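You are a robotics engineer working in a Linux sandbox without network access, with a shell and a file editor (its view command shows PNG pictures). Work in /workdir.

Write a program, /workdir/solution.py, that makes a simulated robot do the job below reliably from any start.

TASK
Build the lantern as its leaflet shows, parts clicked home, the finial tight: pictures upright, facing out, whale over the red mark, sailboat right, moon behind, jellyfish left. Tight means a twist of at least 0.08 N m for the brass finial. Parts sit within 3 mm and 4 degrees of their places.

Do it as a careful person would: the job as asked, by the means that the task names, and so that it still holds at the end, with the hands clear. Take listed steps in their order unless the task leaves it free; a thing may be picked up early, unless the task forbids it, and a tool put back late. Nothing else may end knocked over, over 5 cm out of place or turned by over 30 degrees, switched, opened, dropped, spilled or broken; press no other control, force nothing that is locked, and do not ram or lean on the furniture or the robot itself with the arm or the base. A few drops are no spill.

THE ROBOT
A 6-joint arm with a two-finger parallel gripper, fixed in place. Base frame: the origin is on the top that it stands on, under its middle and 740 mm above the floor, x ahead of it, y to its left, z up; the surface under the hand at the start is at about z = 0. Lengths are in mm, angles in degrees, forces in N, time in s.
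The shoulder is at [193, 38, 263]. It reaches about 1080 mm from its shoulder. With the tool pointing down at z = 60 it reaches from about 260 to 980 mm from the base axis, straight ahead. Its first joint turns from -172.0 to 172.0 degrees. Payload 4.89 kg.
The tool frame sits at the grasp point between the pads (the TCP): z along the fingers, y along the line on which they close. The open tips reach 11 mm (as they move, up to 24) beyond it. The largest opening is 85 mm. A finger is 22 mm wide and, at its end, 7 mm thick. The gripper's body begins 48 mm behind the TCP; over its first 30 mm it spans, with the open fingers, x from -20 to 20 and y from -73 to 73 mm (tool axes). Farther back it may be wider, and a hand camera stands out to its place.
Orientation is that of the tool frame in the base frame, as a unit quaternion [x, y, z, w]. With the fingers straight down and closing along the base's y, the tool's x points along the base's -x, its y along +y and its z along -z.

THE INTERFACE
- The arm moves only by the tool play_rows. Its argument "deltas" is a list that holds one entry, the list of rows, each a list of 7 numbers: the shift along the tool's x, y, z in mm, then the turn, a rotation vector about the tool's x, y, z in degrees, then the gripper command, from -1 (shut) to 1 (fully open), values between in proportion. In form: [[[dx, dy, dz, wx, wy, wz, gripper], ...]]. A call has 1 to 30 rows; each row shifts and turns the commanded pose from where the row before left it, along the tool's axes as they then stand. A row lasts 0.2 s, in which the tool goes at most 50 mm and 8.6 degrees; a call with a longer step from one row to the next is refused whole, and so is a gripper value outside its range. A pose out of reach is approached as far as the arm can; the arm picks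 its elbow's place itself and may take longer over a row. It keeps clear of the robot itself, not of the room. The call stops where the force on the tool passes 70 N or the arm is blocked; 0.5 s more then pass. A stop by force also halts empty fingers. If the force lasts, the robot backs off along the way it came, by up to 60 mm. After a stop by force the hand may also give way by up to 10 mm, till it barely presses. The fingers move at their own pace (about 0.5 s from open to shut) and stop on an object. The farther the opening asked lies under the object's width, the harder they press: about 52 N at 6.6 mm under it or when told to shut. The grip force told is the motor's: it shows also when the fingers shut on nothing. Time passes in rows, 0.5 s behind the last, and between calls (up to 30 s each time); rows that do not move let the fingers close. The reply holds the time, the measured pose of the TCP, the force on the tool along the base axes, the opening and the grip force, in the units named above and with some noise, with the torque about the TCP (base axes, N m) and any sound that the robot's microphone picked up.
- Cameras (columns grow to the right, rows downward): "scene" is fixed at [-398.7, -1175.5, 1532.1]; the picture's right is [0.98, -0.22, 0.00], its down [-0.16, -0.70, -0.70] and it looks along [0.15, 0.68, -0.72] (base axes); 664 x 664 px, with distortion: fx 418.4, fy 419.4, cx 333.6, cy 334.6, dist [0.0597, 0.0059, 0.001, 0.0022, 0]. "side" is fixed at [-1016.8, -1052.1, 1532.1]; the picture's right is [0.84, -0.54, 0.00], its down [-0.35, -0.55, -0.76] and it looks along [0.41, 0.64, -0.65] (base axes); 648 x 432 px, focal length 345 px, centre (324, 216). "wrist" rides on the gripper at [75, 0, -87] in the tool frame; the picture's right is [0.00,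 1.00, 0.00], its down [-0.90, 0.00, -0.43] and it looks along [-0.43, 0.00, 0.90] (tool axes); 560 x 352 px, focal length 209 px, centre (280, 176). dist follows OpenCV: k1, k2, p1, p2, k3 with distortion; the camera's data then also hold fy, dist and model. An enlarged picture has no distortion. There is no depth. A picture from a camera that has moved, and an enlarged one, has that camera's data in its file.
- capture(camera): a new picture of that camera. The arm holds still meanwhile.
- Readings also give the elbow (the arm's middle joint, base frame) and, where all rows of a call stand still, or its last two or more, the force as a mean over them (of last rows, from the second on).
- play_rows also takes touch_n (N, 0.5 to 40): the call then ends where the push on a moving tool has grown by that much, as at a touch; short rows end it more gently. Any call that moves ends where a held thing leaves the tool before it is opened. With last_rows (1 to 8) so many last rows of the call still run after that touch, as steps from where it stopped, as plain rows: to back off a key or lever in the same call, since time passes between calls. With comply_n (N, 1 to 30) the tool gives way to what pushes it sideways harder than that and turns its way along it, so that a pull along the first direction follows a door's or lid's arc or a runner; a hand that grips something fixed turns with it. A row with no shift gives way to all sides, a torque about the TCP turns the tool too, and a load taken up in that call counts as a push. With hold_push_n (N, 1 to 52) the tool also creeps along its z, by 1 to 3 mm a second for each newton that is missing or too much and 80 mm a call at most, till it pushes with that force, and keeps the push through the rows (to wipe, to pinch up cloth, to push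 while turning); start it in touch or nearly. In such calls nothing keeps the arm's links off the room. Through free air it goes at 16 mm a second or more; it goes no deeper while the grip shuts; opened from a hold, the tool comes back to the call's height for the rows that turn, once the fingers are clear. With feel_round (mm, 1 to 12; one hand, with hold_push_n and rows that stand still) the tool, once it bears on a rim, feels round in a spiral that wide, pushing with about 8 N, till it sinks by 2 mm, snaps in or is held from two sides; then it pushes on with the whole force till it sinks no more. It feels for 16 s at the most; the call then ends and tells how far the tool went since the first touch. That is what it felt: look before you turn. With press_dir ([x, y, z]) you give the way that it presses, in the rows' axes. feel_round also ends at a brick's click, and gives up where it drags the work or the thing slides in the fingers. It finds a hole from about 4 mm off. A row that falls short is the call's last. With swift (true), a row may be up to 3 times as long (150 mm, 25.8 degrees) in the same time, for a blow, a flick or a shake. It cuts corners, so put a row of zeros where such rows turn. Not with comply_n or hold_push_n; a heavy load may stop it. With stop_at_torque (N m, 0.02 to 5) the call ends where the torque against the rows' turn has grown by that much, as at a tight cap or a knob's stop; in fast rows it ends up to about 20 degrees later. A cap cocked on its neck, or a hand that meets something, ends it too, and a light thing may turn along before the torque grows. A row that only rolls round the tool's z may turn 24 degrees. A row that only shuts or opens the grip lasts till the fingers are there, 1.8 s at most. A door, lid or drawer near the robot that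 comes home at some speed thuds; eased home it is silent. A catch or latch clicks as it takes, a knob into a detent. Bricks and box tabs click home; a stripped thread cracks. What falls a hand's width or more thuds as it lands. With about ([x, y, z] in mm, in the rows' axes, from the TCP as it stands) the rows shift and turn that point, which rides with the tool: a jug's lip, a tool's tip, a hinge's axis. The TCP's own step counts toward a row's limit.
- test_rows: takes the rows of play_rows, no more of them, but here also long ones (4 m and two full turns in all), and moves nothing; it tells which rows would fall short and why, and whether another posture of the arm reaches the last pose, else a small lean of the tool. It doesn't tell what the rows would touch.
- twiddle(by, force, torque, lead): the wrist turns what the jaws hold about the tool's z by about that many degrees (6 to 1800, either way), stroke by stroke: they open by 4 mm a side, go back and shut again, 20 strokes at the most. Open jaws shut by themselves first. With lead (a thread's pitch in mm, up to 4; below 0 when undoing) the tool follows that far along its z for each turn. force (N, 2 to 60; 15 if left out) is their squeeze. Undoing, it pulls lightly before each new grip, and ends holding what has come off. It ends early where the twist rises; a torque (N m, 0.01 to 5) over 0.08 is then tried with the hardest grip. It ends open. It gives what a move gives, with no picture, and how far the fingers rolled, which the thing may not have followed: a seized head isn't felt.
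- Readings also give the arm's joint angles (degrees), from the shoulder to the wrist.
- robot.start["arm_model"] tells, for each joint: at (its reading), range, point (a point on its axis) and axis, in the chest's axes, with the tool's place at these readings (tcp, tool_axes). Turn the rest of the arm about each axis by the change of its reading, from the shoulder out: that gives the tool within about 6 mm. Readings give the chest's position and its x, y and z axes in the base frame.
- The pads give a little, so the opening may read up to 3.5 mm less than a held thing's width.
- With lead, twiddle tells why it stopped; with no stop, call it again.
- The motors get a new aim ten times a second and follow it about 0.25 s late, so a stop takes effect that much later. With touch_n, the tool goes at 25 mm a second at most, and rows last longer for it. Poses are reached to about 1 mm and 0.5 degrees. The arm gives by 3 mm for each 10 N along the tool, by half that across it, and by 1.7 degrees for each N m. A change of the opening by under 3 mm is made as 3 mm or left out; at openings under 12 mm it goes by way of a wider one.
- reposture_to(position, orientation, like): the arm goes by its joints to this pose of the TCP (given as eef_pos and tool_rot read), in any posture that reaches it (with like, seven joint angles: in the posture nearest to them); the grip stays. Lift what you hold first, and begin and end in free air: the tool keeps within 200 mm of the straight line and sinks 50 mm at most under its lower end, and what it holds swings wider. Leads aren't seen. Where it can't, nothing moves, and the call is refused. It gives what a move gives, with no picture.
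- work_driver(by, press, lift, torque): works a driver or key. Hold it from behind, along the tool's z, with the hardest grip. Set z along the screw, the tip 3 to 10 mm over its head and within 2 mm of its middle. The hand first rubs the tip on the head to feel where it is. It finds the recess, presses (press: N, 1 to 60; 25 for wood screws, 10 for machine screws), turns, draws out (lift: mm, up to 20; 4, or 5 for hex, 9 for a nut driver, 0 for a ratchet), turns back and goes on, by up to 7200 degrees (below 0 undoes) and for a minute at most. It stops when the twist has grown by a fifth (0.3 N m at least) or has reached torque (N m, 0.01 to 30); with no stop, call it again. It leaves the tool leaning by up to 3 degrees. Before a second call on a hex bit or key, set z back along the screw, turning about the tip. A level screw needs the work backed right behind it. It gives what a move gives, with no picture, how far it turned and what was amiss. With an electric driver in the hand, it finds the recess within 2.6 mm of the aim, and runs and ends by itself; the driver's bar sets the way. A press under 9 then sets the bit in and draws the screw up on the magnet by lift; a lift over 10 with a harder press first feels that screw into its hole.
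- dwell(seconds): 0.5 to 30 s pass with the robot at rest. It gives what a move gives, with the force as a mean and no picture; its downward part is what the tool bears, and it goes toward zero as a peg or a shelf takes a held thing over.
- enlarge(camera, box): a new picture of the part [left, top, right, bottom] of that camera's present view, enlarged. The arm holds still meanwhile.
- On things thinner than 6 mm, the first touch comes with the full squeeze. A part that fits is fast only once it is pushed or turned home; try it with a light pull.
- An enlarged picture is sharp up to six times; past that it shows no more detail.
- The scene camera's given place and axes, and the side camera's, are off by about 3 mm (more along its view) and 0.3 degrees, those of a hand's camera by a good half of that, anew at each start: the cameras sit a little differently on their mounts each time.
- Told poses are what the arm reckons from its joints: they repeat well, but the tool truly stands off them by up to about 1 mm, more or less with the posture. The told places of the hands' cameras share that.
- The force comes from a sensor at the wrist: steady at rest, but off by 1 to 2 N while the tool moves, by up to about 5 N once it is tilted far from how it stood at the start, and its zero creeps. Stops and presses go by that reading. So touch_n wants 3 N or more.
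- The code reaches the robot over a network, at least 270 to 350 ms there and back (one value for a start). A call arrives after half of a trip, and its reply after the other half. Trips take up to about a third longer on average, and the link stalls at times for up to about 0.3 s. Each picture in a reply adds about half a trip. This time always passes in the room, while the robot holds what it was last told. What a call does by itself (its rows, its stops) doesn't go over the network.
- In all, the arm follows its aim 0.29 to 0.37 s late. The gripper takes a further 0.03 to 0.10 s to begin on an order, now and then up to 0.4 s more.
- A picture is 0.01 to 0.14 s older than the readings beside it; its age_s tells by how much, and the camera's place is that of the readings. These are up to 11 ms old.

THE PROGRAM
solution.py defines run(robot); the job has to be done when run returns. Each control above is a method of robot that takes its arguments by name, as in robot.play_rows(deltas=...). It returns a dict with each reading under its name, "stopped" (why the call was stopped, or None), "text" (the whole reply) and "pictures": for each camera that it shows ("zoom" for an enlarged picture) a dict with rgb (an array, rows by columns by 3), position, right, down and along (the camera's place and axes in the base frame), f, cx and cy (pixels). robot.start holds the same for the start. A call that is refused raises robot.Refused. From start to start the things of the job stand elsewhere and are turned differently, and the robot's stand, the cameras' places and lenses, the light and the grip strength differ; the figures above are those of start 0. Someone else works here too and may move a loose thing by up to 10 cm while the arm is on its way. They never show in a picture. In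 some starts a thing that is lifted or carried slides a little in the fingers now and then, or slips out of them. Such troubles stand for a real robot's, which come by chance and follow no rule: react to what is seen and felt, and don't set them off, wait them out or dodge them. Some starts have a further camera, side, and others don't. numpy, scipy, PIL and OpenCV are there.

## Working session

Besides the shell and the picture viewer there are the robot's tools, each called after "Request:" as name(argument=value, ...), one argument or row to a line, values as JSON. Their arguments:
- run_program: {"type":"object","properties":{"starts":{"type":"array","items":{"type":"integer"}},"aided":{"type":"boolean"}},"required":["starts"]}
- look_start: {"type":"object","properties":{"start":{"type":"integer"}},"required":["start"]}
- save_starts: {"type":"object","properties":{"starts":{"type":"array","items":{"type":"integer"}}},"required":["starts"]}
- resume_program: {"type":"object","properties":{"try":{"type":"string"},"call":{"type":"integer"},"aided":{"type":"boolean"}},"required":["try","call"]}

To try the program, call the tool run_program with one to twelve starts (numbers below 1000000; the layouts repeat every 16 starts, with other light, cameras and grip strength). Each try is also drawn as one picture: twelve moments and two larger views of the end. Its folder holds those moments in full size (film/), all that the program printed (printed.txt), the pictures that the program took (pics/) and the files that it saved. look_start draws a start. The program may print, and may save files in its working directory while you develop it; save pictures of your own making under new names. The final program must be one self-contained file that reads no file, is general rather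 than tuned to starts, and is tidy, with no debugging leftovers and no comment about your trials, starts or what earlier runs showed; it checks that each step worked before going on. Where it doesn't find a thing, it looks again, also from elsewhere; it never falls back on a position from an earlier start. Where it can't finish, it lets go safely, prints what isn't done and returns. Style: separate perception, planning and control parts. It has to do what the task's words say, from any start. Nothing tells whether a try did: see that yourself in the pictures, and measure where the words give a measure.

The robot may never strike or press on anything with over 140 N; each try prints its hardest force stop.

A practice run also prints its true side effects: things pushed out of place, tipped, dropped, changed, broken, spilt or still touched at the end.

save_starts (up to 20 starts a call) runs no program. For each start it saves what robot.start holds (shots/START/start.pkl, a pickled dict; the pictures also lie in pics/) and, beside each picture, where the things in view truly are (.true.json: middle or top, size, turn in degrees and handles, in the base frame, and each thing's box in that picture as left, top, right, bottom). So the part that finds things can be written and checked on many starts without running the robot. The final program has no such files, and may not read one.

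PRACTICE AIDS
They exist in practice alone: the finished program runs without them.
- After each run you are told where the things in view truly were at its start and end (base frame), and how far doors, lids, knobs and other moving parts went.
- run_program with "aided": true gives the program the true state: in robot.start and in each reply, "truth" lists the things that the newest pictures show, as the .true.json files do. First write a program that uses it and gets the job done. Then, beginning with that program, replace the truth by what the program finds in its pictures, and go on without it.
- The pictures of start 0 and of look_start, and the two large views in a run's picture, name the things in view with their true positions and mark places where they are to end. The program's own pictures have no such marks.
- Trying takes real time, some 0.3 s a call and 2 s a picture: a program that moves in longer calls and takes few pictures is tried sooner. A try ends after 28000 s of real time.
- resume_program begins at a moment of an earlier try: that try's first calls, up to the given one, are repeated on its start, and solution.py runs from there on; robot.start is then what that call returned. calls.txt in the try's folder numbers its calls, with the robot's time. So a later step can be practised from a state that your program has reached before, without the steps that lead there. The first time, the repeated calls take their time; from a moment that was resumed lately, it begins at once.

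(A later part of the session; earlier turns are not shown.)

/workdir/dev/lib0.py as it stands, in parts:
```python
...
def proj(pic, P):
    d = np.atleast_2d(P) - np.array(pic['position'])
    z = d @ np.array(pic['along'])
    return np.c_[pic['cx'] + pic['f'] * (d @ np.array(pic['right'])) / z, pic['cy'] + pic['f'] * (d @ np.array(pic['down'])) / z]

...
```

View /tmp/m.png

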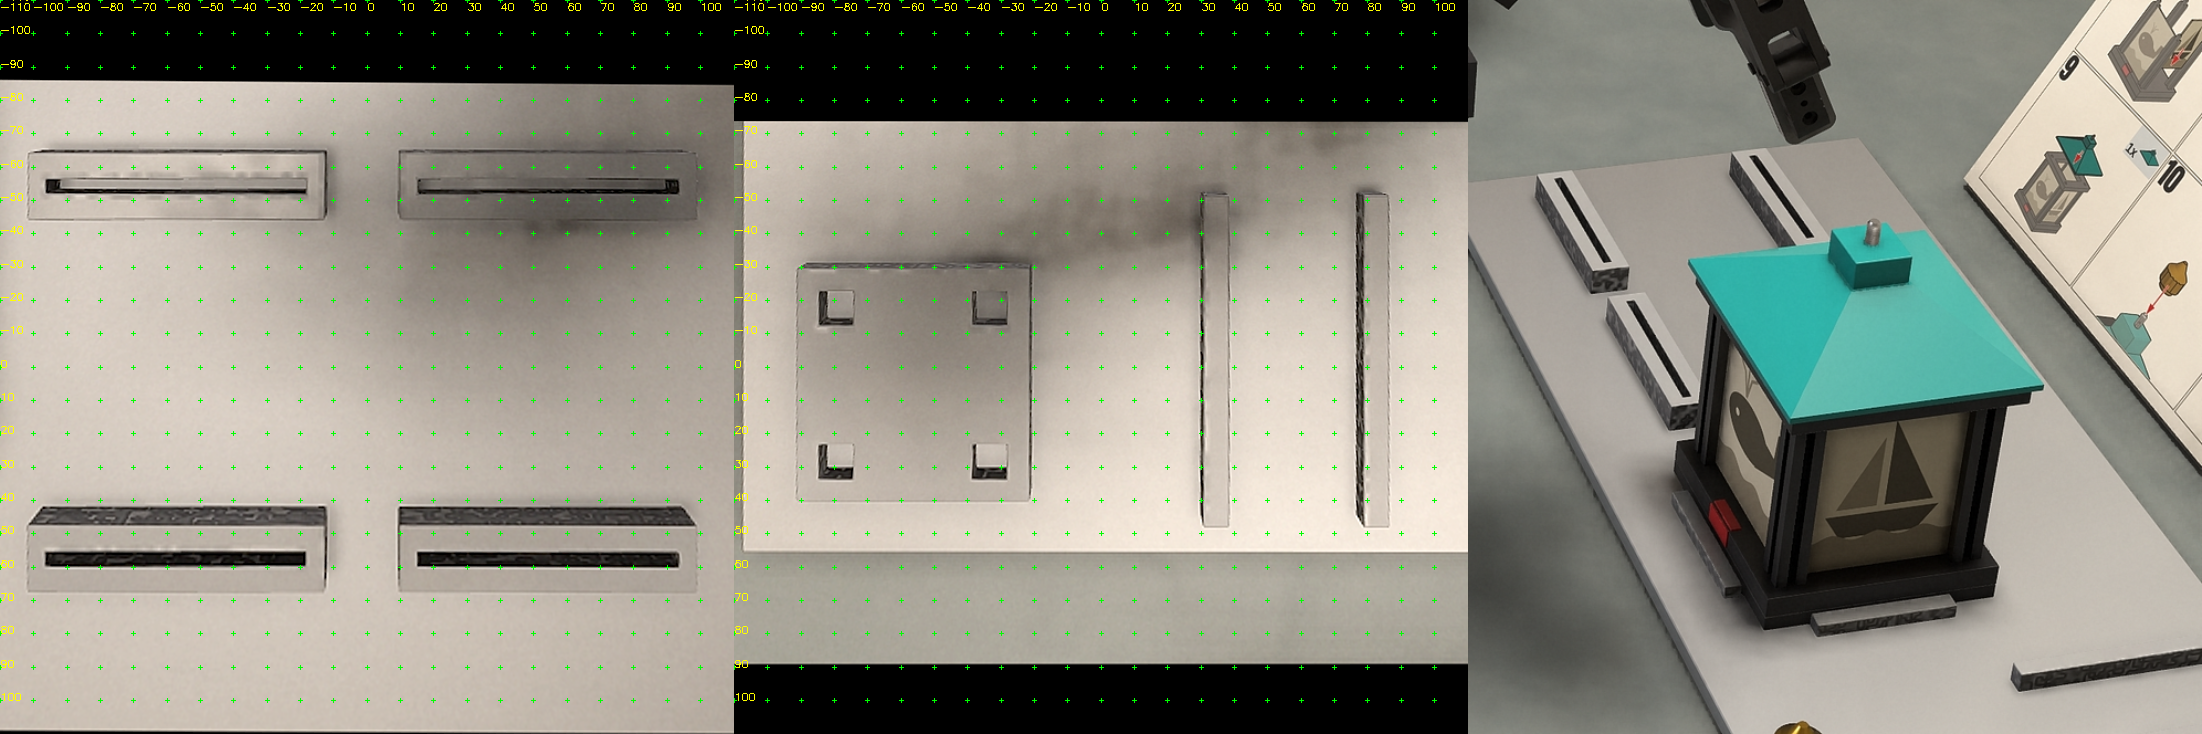

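```bash
mkdir -p /workdir/dev/src; cd /workdir/dev; cat > src/a_geometry.py <<'EOF'
"""Builds the picture lantern: LED puck, posts, panels, top frame, roof and finial.

The file has four parts: models of the things, perception (edge fitting in the
hand camera's pictures), planning (grips, clearances, resting places) and control.
Lengths are in mm, angles in degrees and forces in N. A pose is a 4 x 4 matrix.
"""
import itertools

import cv2
import numpy as np
from scipy.spatial import ConvexHull
from scipy.spatial.transform import Rotation

X, Y, Z = np.eye(3)


class Trouble(Exception):
    """A step did not go as planned."""


class Dropped(Trouble):
    """The held part has left the fingers."""


# ----------------------------------------------------------------------------
# Geometry
# ----------------------------------------------------------------------------

def unit(v):
    v = np.asarray(v, float)
    return v / np.maximum(np.linalg.norm(v, axis=-1, keepdims=True), 1e-9)


def turn(axis, degrees):
    return Rotation.from_rotvec(unit(axis) * degrees, degrees=True).as_matrix()


def rotvec(R):
    return Rotation.from_matrix(R).as_rotvec(degrees=True)


def angle_between(a, b):
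    return float(np.degrees(np.arccos(np.clip(unit(a) @ unit(b), -1, 1))))


def swing(a, b):
    """The smallest rotation that takes direction a to direction b."""
    axis = np.cross(a, b)
    if np.linalg.norm(axis) < 1e-9:
        axis = np.cross(a, X if abs(unit(a)[0]) < 0.9 else Y)
    return turn(axis, angle_between(a, b))


def pose(t=(0, 0, 0), R=None):
    T = np.eye(4)
    T[:3, 3] = t
    if R is not None:
        T[:3, :3] = R
    return T


def upright(t, yaw=0.0):
    return pose(t, turn(Z, yaw))


def inverse(T):
    return pose(-T[:3, :3].T @ T[:3, 3], T[:3, :3].T)


def apply(T, points):
    return np.asarray(points, float) @ T[:3, :3].T + T[:3, 3]


def shifted(T, by):
    return pose(T[:3, 3] + by, T[:3, :3])


def turned(T, R, about):
    """The pose after the rotation R about a point, both in the outer frame."""
    return pose(about + R @ (T[:3, 3] - about), R @ T[:3, :3])


def tilt_of(T):
    return angle_between(T[:3, 2], Z)


def yaw_of(T):
    R = swing(T[:3, 2], Z) @ T[:3, :3]
    return float(np.degrees(np.arctan2(R[1, 0], R[0, 0])))


def wrap(angle, period=360.0):
    return (angle + period / 2) % period - period / 2


def grid(*axes):
    return np.stack(np.meshgrid(*axes, indexing="ij"), -1).reshape(-1, len(axes)).astype(float)

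EOF
cat > src/b_models.py <<'EOF'

# ----------------------------------------------------------------------------
# Models of the things. A part's origin is the middle of its foot, with z up.
# ----------------------------------------------------------------------------

def rectangle(z, wide, deep=None, at=(0, 0)):
    a, b = wide / 2, (deep or wide) / 2
    return np.array([[a, b, z], [-a, b, z], [-a, -b, z], [a, -b, z]]) + [*at, 0]


def circle(z, diameter, corners=24):
    a = np.arange(corners) * 2 * np.pi / corners
    return np.c_[diameter / 2 * np.cos(a), diameter / 2 * np.sin(a), np.full(corners, z)]


def block(z0, z1, wide, deep=None, at=(0, 0)):
    return [rectangle(z0, wide, deep, at), rectangle(z1, wide, deep, at)]


class Solid:
    """A convex body, given by points."""

    def __init__(self, points):
        points = np.vstack(points)
        hull = ConvexHull(points)
        self.corners = points[hull.vertices]
        self.triangles = points[hull.simplices]
        self.planes = np.unique(np.round(hull.equations, 5), axis=0)

    def distance(self, points):
        """A lower bound of the points' distances; below zero inside."""
        return (points @ self.planes[:, :3].T + self.planes[:, 3]).max(1)

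    def hides(self, points, eye):
        """Which points lie behind or in the body, seen from the eye."""
        start = points @ self.planes[:, :3].T + self.planes[:, 3] + 0.15
        rate = (eye - points) @ self.planes[:, :3].T
        rate[np.abs(rate) < 1e-9] = 1e-9
        cut = -start / rate
        enter = np.where(rate < 0, cut, 0.0).max(1)
        return np.maximum(enter, 0.0) < np.where(rate > 0, cut, 1.0).min(1)

    def skin(self, spacing):
        """Points spread over the surface."""
        points = []
        for a, b, c in self.triangles:
            n = int(max(np.linalg.norm([b - a, c - a, c - b], axis=1)) / spacing) + 2
            w = grid(np.linspace(0, 1, n), np.linspace(0, 1, n))
            w = w[w.sum(1) < 1.001]
            points.append(a + w[:, :1] * (b - a) + w[:, 1:] * (c - a))
        points = np.vstack(points)
        keep = np.unique(np.floor(points / (0.7 * spacing)), axis=0, return_index=True)[1]
        return np.vstack([points[keep], self.corners])


class Shape:
    """A rigid thing: convex solids, and points along the edges that a camera can see.

    bodies and hollows are stacks of rings. cores, if given, replace the bodies as solids.
    """

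    def __init__(self, bodies, hollows=(), cores=None, spacing=3.0, round_=False):
        self.solids = [Solid(rings) for rings in cores or bodies]
        self.corners = np.vstack([s.corners for s in self.solids])
        self.middle = (self.corners.min(0) + self.corners.max(0)) / 2
        self.radius = float(np.linalg.norm(self.corners - self.middle, axis=1).max())
        self.skin = np.vstack([s.skin(5.0) for s in self.solids])
        self.round = round_
        edges = [e for rings in bodies for e in self._edges(rings, 1)]
        edges += [e for rings in hollows for e in self._edges(rings, -1)]
        rows = []
        for a, b, first, second, smooth in edges:
            length = np.linalg.norm(b - a)
            n = max(1, round(length / spacing))
            if length > 1.0:
                rows += [[*(a + (b - a) * (i + 0.5) / n), *unit(b - a), *first, *second, smooth]
                         for i in range(n)]
        rows = np.array(rows)
        rows = rows[np.all([s.distance(rows[:, :3]) > -0.3 for s in self.solids], axis=0)]
        self.points, self.tangents, self.first, self.second = np.split(rows[:, :12], 4, axis=1)
        self.smooth = rows[:, 12] > 0

    @staticmethod
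    def _edges(rings, side):
        n = len(rings[0])
        faces = [np.tile(-Z, (n, 1))]
        for low, high in zip(rings, rings[1:]):
            faces.append(side * unit(np.cross(np.roll(low, -1, 0) - low, high - low)))
        faces.append(np.tile(Z, (n, 1)))
        for k, ring in enumerate(rings):
            for i in range(n):
                yield ring[i], ring[(i + 1) % n], faces[k][i], faces[k + 1][i], False
                if k and side > 0:
                    yield rings[k - 1][i], ring[i], faces[k][i - 1], faces[k][i], n > 4

    def facing(self, eye, pick=slice(None)):
        """Which edge points are turned toward the eye (or eyes), in the shape's frame."""
        points, first, second = self.points[pick], self.first[pick], self.second[pick]
        a = eye @ first.T > (points * first).sum(1)
        b = eye @ second.T > (points * second).sum(1)
        return np.where(self.smooth[pick], a ^ b, a | b)


def four(offset):
    return [(x * offset, y * offset) for x in (1, -1) for y in (1, -1)]


def sides(offset):
    return [(offset, 0), (0, offset), (-offset, 0), (0, -offset)]


PITCH = 41.0            # posts and panels stand this far from the lantern's axis
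BASE_HEIGHT = 18.0
SOCKET_FLOOR = 8.0      # floor of the puck's recess and of the posts' sockets
POST_LENGTH, POST_SHOULDER = 106.0, 99.0
PANEL_WIDTH, PANEL_HEIGHT = 75.0, 88.0
FRAME_HEIGHT, FRAME_BAR = 9.0, 20.8
ROOF_SPIGOT, ROOF_BOSS, ROOF_HEIGHT = 7.0, 51.0, 62.0
PLATE_HEIGHT = 9.0
RED_MARK = np.array([-51.5, 0.0, BASE_HEIGHT])

BASE = Shape([block(0, BASE_HEIGHT, 108)],
             [block(SOCKET_FLOOR, BASE_HEIGHT, 10.3, at=at) for at in four(PITCH)]
             + [[circle(SOCKET_FLOOR, 43, 32), circle(BASE_HEIGHT, 43, 32)]])
PUCK = Shape([[circle(0, 42), circle(19, 42), circle(20, 40)], [circle(20, 32), circle(23, 26)]],
             round_=True)
POST = Shape([block(10, 96, 5, at=at) + [rectangle(POST_SHOULDER, 3, at=at)] for at in four(4.5)]
             + [[rectangle(0, 6.5)] + block(2, 10, 9.5),
                block(POST_SHOULDER, 104, 6.2) + [rectangle(POST_LENGTH, 3.2)]],
             cores=[block(10, 96, 5, at=at) + [rectangle(POST_SHOULDER, 3, at=at)] for at in four(4.5)]
             + [[rectangle(0, 6.5)] + block(2, 10, 9.5), block(10, 104, 6.2) + [rectangle(POST_LENGTH, 3.2)]],
             spacing=2.0)
PANEL = Shape([block(0, PANEL_HEIGHT, 3, PANEL_WIDTH)], spacing=1.5)  # its picture faces +x
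FRAME = Shape([block(0, FRAME_HEIGHT, 108)],
              [block(0, FRAME_HEIGHT, 108 - 2 * FRAME_BAR)]
              + [block(0, FRAME_HEIGHT, 7.8, at=at) for at in four(PITCH)],
              cores=[block(0, FRAME_HEIGHT, FRAME_BAR if x else 108, FRAME_BAR if y else 108, (x, y))
                     for x, y in sides(54 - FRAME_BAR / 2)])
ROOF = Shape([block(0, ROOF_SPIGOT, 65.5), block(ROOF_SPIGOT, 9, 114) + [rectangle(37, 28)],
              block(37, ROOF_BOSS, 26), [circle(ROOF_BOSS, 6, 12), circle(ROOF_HEIGHT, 6, 12)]])
FINIAL = Shape([[circle(0, 21), circle(12, 22), circle(24, 4)]], spacing=2.0, round_=True)

# The jig, in the frame of the base that lies in its nest.
PANEL_SLOTS = [(-35, 235), (75, 235), (-35, 125), (75, 125)]
POST_HOLES = [(95 + x, -245 + y) for x, y in four(23)]
FRAME_REST = (88, -130, 10)
JIG = Shape([block(-PLATE_HEIGHT, 0, 240, 600, (30, 0)), block(0, 10, 70, at=(95, -245))]
            + [block(0, 15, 20, 88, at) for at in PANEL_SLOTS]
            + [block(0, 10, 100, 8, (88, -130 + y)) for y in (23, -23)]
            + [block(0, 8, 8 if x else 64, 8 if y else 64, (x, y)) for x, y in sides(59)],
            [block(0, 15, 4.2, 77, at) for at in PANEL_SLOTS]
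            + [block(1, 10, 10.3, at=at) for at in POST_HOLES], spacing=5.0)

# The hand, in the tool frame.
CAMERA = np.array([75.0, 0.0, -87.0])
WRIST = [Solid(block(-80, -48, 40, 76)), Solid([circle(-235, 80, 12), circle(-78, 80, 12)]),
         Solid(block(-135, -78, 24, 36, (-46, 0))), Solid(block(-122, -76, 66, 32, (68, 0))),
         Solid([circle(-310, 120, 12), circle(-180, 120, 12)])]


def tip_depth(opening):
    """How far the finger tips lie beyond the TCP."""
    return float(np.interp(opening, [0, 22, 42, 60, 73, 85], [24.0, 24.1, 22.2, 18.9, 15.3, 10.7]))


def fingers(opening):
    """Pads, their backings and the links behind them."""
    inner, tip = opening / 2, tip_depth(opening)
    pieces = [(11, [(0, 0), (7, 0), (7, 38), (0, 38)]),
              (9, [(5, 6), (11, 6), (13, 12), (13, 38), (5, 38)]),
              (15, [(1, 37), (31, 36), (35, 45), (70 - inner, 78), (68 - inner, tip + 85),
                    (10 - inner, tip + 65), (0, 50)])]
    return [Solid([[x, side * (inner + y), tip - back] for y, back in outline for x in (-half, half)])
            for half, outline in pieces for side in (1, -1)]


class Thing:
    """A shape at a pose. Things with a kind are parts of the lantern."""

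    def __init__(self, shape, T):
        self.shape, self.T = shape, T

    @property
    def middle(self):
        return apply(self.T, self.shape.middle)

    def hides(self, points, eye):
        back = inverse(self.T)
        points, eye = apply(back, points), apply(back, eye)
        return np.any([s.hides(points, eye) for s in self.shape.solids], axis=0)

EOF
cat > src/c_perception.py <<'EOF'

# ----------------------------------------------------------------------------
# Perception
# ----------------------------------------------------------------------------

def sample(image, uv):
    """Bilinear lookup at pixel places of shape (rows, columns, 2)."""
    uv = (uv - 0.5).astype(np.float32)
    return cv2.remap(image, uv[..., 0], uv[..., 1], cv2.INTER_LINEAR, borderMode=cv2.BORDER_REPLICATE)


class View:
    """A picture of the hand camera. mount corrects the camera's told place, in the tool frame."""

    DIRECTIONS = 12

    def __init__(self, picture, tool, opening, mount):
        self.rgb = np.ascontiguousarray(picture["rgb"][..., :3])
        self.size = np.array(self.rgb.shape[1::-1])
        self.focal, self.centre = float(picture["f"]), np.array([picture["cx"], picture["cy"]], float)
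        axes = np.array([picture["right"], picture["down"], picture["along"]], float).T
        self.told = pose(picture["position"], Rotation.from_matrix(axes).as_matrix())
        self.tool, self.fingers = tool, fingers(opening) + WRIST[:1]
        self.set_mount(mount)
        smooth = cv2.GaussianBlur(self.rgb.astype(np.float32), (0, 0), 0.7)
        self.dx = cv2.Sobel(smooth, cv2.CV_32F, 1, 0, scale=1 / 8)
        self.dy = cv2.Sobel(smooth, cv2.CV_32F, 0, 1, scale=1 / 8)
        grain = float(np.median(np.hypot(self.dx, self.dy)))
        self.faint = 0.4 + 1.8 * grain + 0.004 * cv2.GaussianBlur(smooth.mean(2), (0, 0), 3)
        self._distances = None

    def set_mount(self, mount):
        camera = self.tool @ mount @ inverse(self.tool) @ self.told
        self.eye, self.axes = camera[:3, 3], camera[:3, :3]

    def project(self, points):
        local = (np.asarray(points) - self.eye) @ self.axes
        return self.centre + self.focal * local[..., :2] / np.maximum(local[..., 2:], 1.0)

    def ray(self, uv):
        xy = (np.asarray(uv, float) - self.centre) / self.focal
        return unit(np.concatenate([xy, np.ones_like(xy[..., :1])], -1) @ self.axes.T)

    def at_height(self, uv, z):
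        ray = self.ray(uv)
        return self.eye + ray * (z - self.eye[2]) / np.minimum(ray[..., 2:], -1e-3)

    def scale(self, point):
        """Pixels for each mm at that point."""
        return self.focal / max((point - self.eye) @ self.axes[:, 2], 20.0)

    def inside(self, uv, border=2):
        return np.all((uv > border) & (uv < self.size - border), axis=-1)

    def hand_mask(self):
        mask = np.zeros(self.rgb.shape[:2], np.uint8)
        for solid in self.fingers:
            uv = np.clip(self.project(apply(self.tool, solid.corners)), -2e4, 2e4)
            cv2.fillConvexPoly(mask, cv2.convexHull(uv.astype(np.int32)), 1)
        return cv2.dilate(mask, np.ones((7, 7), np.uint8)) > 0

    def visible(self, thing, others=()):
        """Indices of the thing's edge points that this picture can show."""
        shape = thing.shape
        index = np.flatnonzero(shape.facing(apply(inverse(thing.T), self.eye)))
        index = index[self.inside(self.project(apply(thing.T, shape.points[index])))]
        points = apply(thing.T, shape.points[index])
        hidden = thing.hides(points, self.eye)
        for other in others:
            hidden |= other.hides(points, self.eye)
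        back = inverse(self.tool)
        for solid in self.fingers:
            hidden |= solid.hides(apply(back, points), apply(back, self.eye))
        return index[~hidden]

    def edge_map(self):
        """Thin edges, and the direction of the gradient across them."""
        xx, yy = (self.dx ** 2).mean(2), (self.dy ** 2).mean(2)
        across = 0.5 * np.arctan2(2 * (self.dx * self.dy).mean(2), xx - yy)
        strength = np.sqrt(xx + yy) / self.faint
        gx, gy = (np.clip(20 * strength * f(across), -3e4, 3e4).astype(np.int16) for f in (np.cos, np.sin))
        return (cv2.Canny(gx, gy, 22, 44, L2gradient=True) > 0) & ~self.hand_mask(), across

    def distances(self):
        """For each direction, how far each pixel is from an edge of that direction."""
        if self._distances is None:
            edges, across = self.edge_map()
            step = np.pi / self.DIRECTIONS
            self._distances = np.array([
                cv2.distanceTransform((~(edges & (np.abs(wrap(across - k * step, np.pi)) < step))).astype(np.uint8),
                                      cv2.DIST_L2, 3) for k in range(self.DIRECTIONS)])
        return self._distances


def match_edges(thing, view, reach, others):
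    """Looks across each visible model edge, up to reach mm, for an edge in the picture.

    Returns the points, how their offsets (in pixels) change as they shift, the offsets
    and a weight from 0 to 1 for each.
    """
    index = view.visible(thing, others)
    points = apply(thing.T, thing.shape.points[index])
    if not len(index):
        return points, points, np.zeros(0), np.zeros(0)
    uv = view.project(points)
    along = unit(view.project(points + 0.1 * thing.shape.tangents[index] @ thing.T[:3, :3].T) - uv)
    normal = along[:, ::-1] * [1, -1]
    span = max(2.0, reach * view.scale(thing.middle))
    steps = np.linspace(-span - 0.5, span + 0.5, 2 * int(min(2 * span, 40)) + 3)
    line = uv[:, None] + steps[:, None] * normal[:, None]
    dx, dy = (sum(sample(d, line + k * along[:, None]) for k in (-1.5, 0, 1.5)) / 3 for d in (view.dx, view.dy))
    across = np.sqrt(((dx * normal[:, :1, None] + dy * normal[:, 1:, None]) ** 2).mean(2))
    skew = np.sqrt(((dx * along[:, :1, None] + dy * along[:, 1:, None]) ** 2).mean(2))
    strength = across / sample(view.faint, line)
    before, here, after = across[:, :-2], across[:, 1:-1], across[:, 2:]
    peak = (here > before) & (here >= after) & (strength[:, 1:-1] > 1) & (skew[:, 1:-1] < 0.6 * here)
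    worth = peak * np.log1p(strength[:, 1:-1]) * np.exp(-0.5 * (steps[1:-1] / (0.7 * span)) ** 2)
    rows, best = np.arange(len(points)), worth.argmax(1)
    a, b, c = before[rows, best], here[rows, best], after[rows, best]
    offsets = steps[1 + best] + (steps[1] - steps[0]) * np.clip(0.5 * (a - c) / (a - 2 * b + c - 1e-6), -1, 1)
    weights = (worth[rows, best] > 0) * np.minimum(1.0, strength[rows, 1 + best] / 3)
    rates = np.stack([((view.project(points + 0.1 * e) - uv) * normal).sum(1) / 0.1 for e in (X, Y, Z)], 1)
    return points, rates, offsets, weights


def edge_equations(thing, view, reach, others, pivot):
    """Weighted rows that tie a shift (mm) and a turn (degrees) about the pivot to the edges."""
    points, rates, offsets, weights = match_edges(thing, view, reach, others)
    loose = max(0.8, 0.5 * reach * view.scale(thing.middle))
    weights = np.sqrt(weights) / (1 + (offsets / loose) ** 2) / (2 * loose)
    rows = np.c_[rates, np.radians(np.cross(points - pivot, rates))]
    return rows * weights[:, None], offsets * weights


def agreement(thing, views, others=()):
    """The share of the visible model edges that the pictures confirm."""
    good = total = 0
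    for view in views:
        _, _, offsets, weights = match_edges(thing, view, 0.5, others)
        good += np.sum((weights > 0) & (np.abs(offsets) < max(1.0, 0.45 * view.scale(thing.middle))))
        total += len(offsets)
    return good / (total + 10.0)


FREE = (10, 10, 10, 15, 15, 15)
LEVEL = (10, 10, 0.3, 0.01, 0.01, 10)


def fit(thing, views, leeway=FREE, reach=3.0, others=(), axes=None, pivot=None):
    """Refines a pose on the pictures' edges.

    leeway tells how far the thing is expected to be shifted along and turned about the axes.
    """
    basis = np.kron(np.eye(2), np.eye(3) if axes is None else axes)
    pivot = thing.middle if pivot is None else pivot
    prior, state, fitted = np.diag(1.0 / np.square(leeway)), np.zeros(6), thing
    while True:
        for _ in range(3):
            parts = [edge_equations(fitted, v, reach, others, pivot + basis[:3, :3] @ state[:3]) for v in views]
            rows, offsets = np.vstack([p[0] for p in parts]) @ basis, np.hstack([p[1] for p in parts])
            state += np.linalg.solve(rows.T @ rows + prior, rows.T @ offsets - prior @ state)
            shift, spin = np.split(basis @ state, 2)
            fitted = Thing(thing.shape, shifted(turned(thing.T, turn(spin, np.linalg.norm(spin)), pivot), shift))
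        if reach <= 0.6:
            return fitted
        reach /= 2


def calibrate(base, views, others):
    """Finds the camera's true mount and the base's pose from views with the hand turned differently."""
    leeway = np.array([10, 10, 0.2, 0.01, 0.01, 10, 3, 3, 3, 0.3, 0.3, 0.3])
    prior, state, start = np.diag(leeway ** -2.0), np.zeros(12), base
    mount = np.eye(4)
    for reach in (5, 5, 4, 3, 2, 2, 1, 1, 0.6, 0.6):
        rows, offsets = [], []
        for view in views:
            own, offset = edge_equations(base, view, reach, others, base.middle)
            about_eye = own[:, 3:] + np.radians(np.cross(base.middle - view.eye, own[:, :3]))
            rows.append(np.c_[own, -own[:, :3] @ view.tool[:3, :3], -about_eye @ view.tool[:3, :3]])
            offsets.append(offset)
        rows, offsets = np.vstack(rows), np.hstack(offsets)
        state += np.linalg.solve(rows.T @ rows + prior, rows.T @ offsets - prior @ state)
        base = Thing(BASE, shifted(turned(start.T, turn(Z, state[5]), start.middle), state[:3]))
        mount = shifted(turned(np.eye(4), turn(state[9:], np.linalg.norm(state[9:])), CAMERA), state[6:9])
        for view in views:
            view.set_mount(mount)
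    return mount, base

EOF
cat > off.py <<'EOF'
import glob,pickle,sys,time
src=''.join(open(f).read() for f in sorted(glob.glob('/workdir/dev/src/[a-z]_*.py')))
exec(compile(src,'SRC','exec'))
open('/tmp/SRC.py','w').write(src)
def load(f): return pickle.load(open(f,'rb'))
def oldview(f,mount=np.eye(4),opening=85):
    p=load(f); v=View(p,pose(p['eef'],Rotation.from_quat(p['rot']).as_matrix()),opening,mount); v.truth=p.get('truth'); return v
def draw(view,things,others=(),sc=2,gamma=.8,crop=None):
    im=cv2.resize((255*(view.rgb[...,::-1]/255.)**gamma).astype(np.uint8),None,fx=sc,fy=sc,interpolation=cv2.INTER_CUBIC)
    for th in things:
        pts,_,off,w=match_edges(th,view,.5,[o for o in others if o is not th])
        for q,o,ww in zip(view.project(pts),off,w):
            ok=ww>0 and abs(o)<max(1,.45*view.scale(th.middle))
            cv2.circle(im,(int(q[0]*sc*8-4),int(q[1]*sc*8-4)),8,(0,255,0) if ok else (0,0,255),-1,cv2.LINE_AA,3)
    if crop:
        u,v=view.project(things[0].middle)*sc; u=int(np.clip(u-crop/2,0,im.shape[1]-crop)); v=int(np.clip(v-crop/2,0,im.shape[0]-crop)); im=im[v:v+crop,u:u+crop]
    return im
def sheet(ims,cols,out='/tmp/m.png'):
    h=max(i.shape[0] for i in ims); w=max(i.shape[1] for i in ims); M=np.zeros(((len(ims)+cols-1)//cols*h,cols*w,3),np.uint8)
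    for k,i in enumerate(ims): M[k//cols*h:k//cols*h+i.shape[0],k%cols*w:k%cols*w+i.shape[1]]=i
    cv2.imwrite(out,M)
def desc(th): return f'{np.round(th.middle,2)} yaw {yaw_of(th.T):.2f} tilt {tilt_of(th.T):.2f}'
EOF
cat > t1.py <<'EOF'
exec(open('/workdir/dev/off.py').read())
np.set_printoptions(suppress=True,precision=2)
for s in (1,3,4,6,11):
    vs=[oldview(f'/workdir/runs/007_start{s}/base{y}.pkl') for y in (0,90,180)]
    t=time.time(); m,b=calibrate(Thing(BASE,upright([235,-490,9])),vs,[])
    print(s,apply(m,CAMERA)-CAMERA,rotvec(m[:3,:3]),desc(b),agreement(b,vs),time.time()-t)
d='/workdir/runs/003_start0/'
vs=[oldview(d+f'{n}.pkl') for n in ('base0','base0t','base1','base2')]
m,b=calibrate(Thing(BASE,upright([235,-490,9])),vs,[]); print(apply(m,CAMERA)-CAMERA,rotvec(m[:3,:3]),desc(b),agreement(b,vs))
ims=[]
for shape,T,names,lee in [(PUCK,upright([178,-594,9]),['puck0','puck0t'],LEVEL),(FINIAL,upright([82,-512,0]),['fin0','fin0t'],LEVEL),(ROOF,upright([147,-742,9],-29),['roof0t','roof0top','roof0'],LEVEL),(POST,upright([307,-712,10]),['post0top','post0t','post0'],LEVEL),(FRAME,upright([323,-620,19]),['frame0','frame0t'],LEVEL)]:
    vs=[oldview(d+n+'.pkl',m) for n in names]
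    th=fit(Thing(shape,T),vs,lee,1.5); print(names,desc(th),agreement(th,vs))
    ims+=[draw(v,[th],crop=680) for v in vs[:2]]
sheet(ims[:9],3)
EOF
python3 t1.py
```

```text
1 [ 1.46  1.02 -0.32] [-0.09 -0.21  0.01] [ 234.8  -490.04   18.  ] yaw -0.04 tilt 0.00 0.9031476997578692 0.07114291191101074
3 [ 1.98 -1.04  0.77] [ 0.09 -0.38  0.  ] [ 234.09 -489.8    18.  ] yaw -0.08 tilt 0.00 0.923728813559322 0.06670045852661133
4 [-0.46  0.86  0.75] [ 0.   -0.45 -0.  ] [ 234.5  -490.38   18.  ] yaw 0.18 tilt 0.00 0.9055690072639225 0.06776618957519531
6 [ 1.94 -0.85 -1.62] [ 0.07 -0.27 -0.01] [ 234.73 -490.69   17.99] yaw 0.08 tilt 0.00 0.8498789346246973 0.06464982032775879
11 [ 0.17  0.6  -2.03] [-0.04 -0.39 -0.01] [ 235.37 -490.62   17.99] yaw -0.04 tilt 0.00 0.8656174334140436 0.06634259223937988
[ 1.53 -0.41 -1.9 ] [-0.   -0.25  0.02] [ 236.01 -489.72   18.26] yaw -0.07 tilt 0.00 0.8552380952380952
['puck0', 'puck0t'] [ 179.05 -593.71   20.44] yaw -0.54 tilt 0.00 0.7861111111111111
['fin0', 'fin0t'] [  83.04 -512.08   12.03] yaw 0.12 tilt 0.00 0.625
['roof0t', 'roof0top', 'roof0'] [ 148.19 -741.71   40.56] yaw -29.46 tilt 0.00 0.736318407960199
['post0top', 'post0t', 'post0'] [ 308.25 -711.66   62.97] yaw 0.22 tilt 0.00 0.7380952380952381
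['frame0', 'frame0t'] [ 324.33 -619.92   23.74] yaw -0.05 tilt 0.00 0.8965968586387435
```

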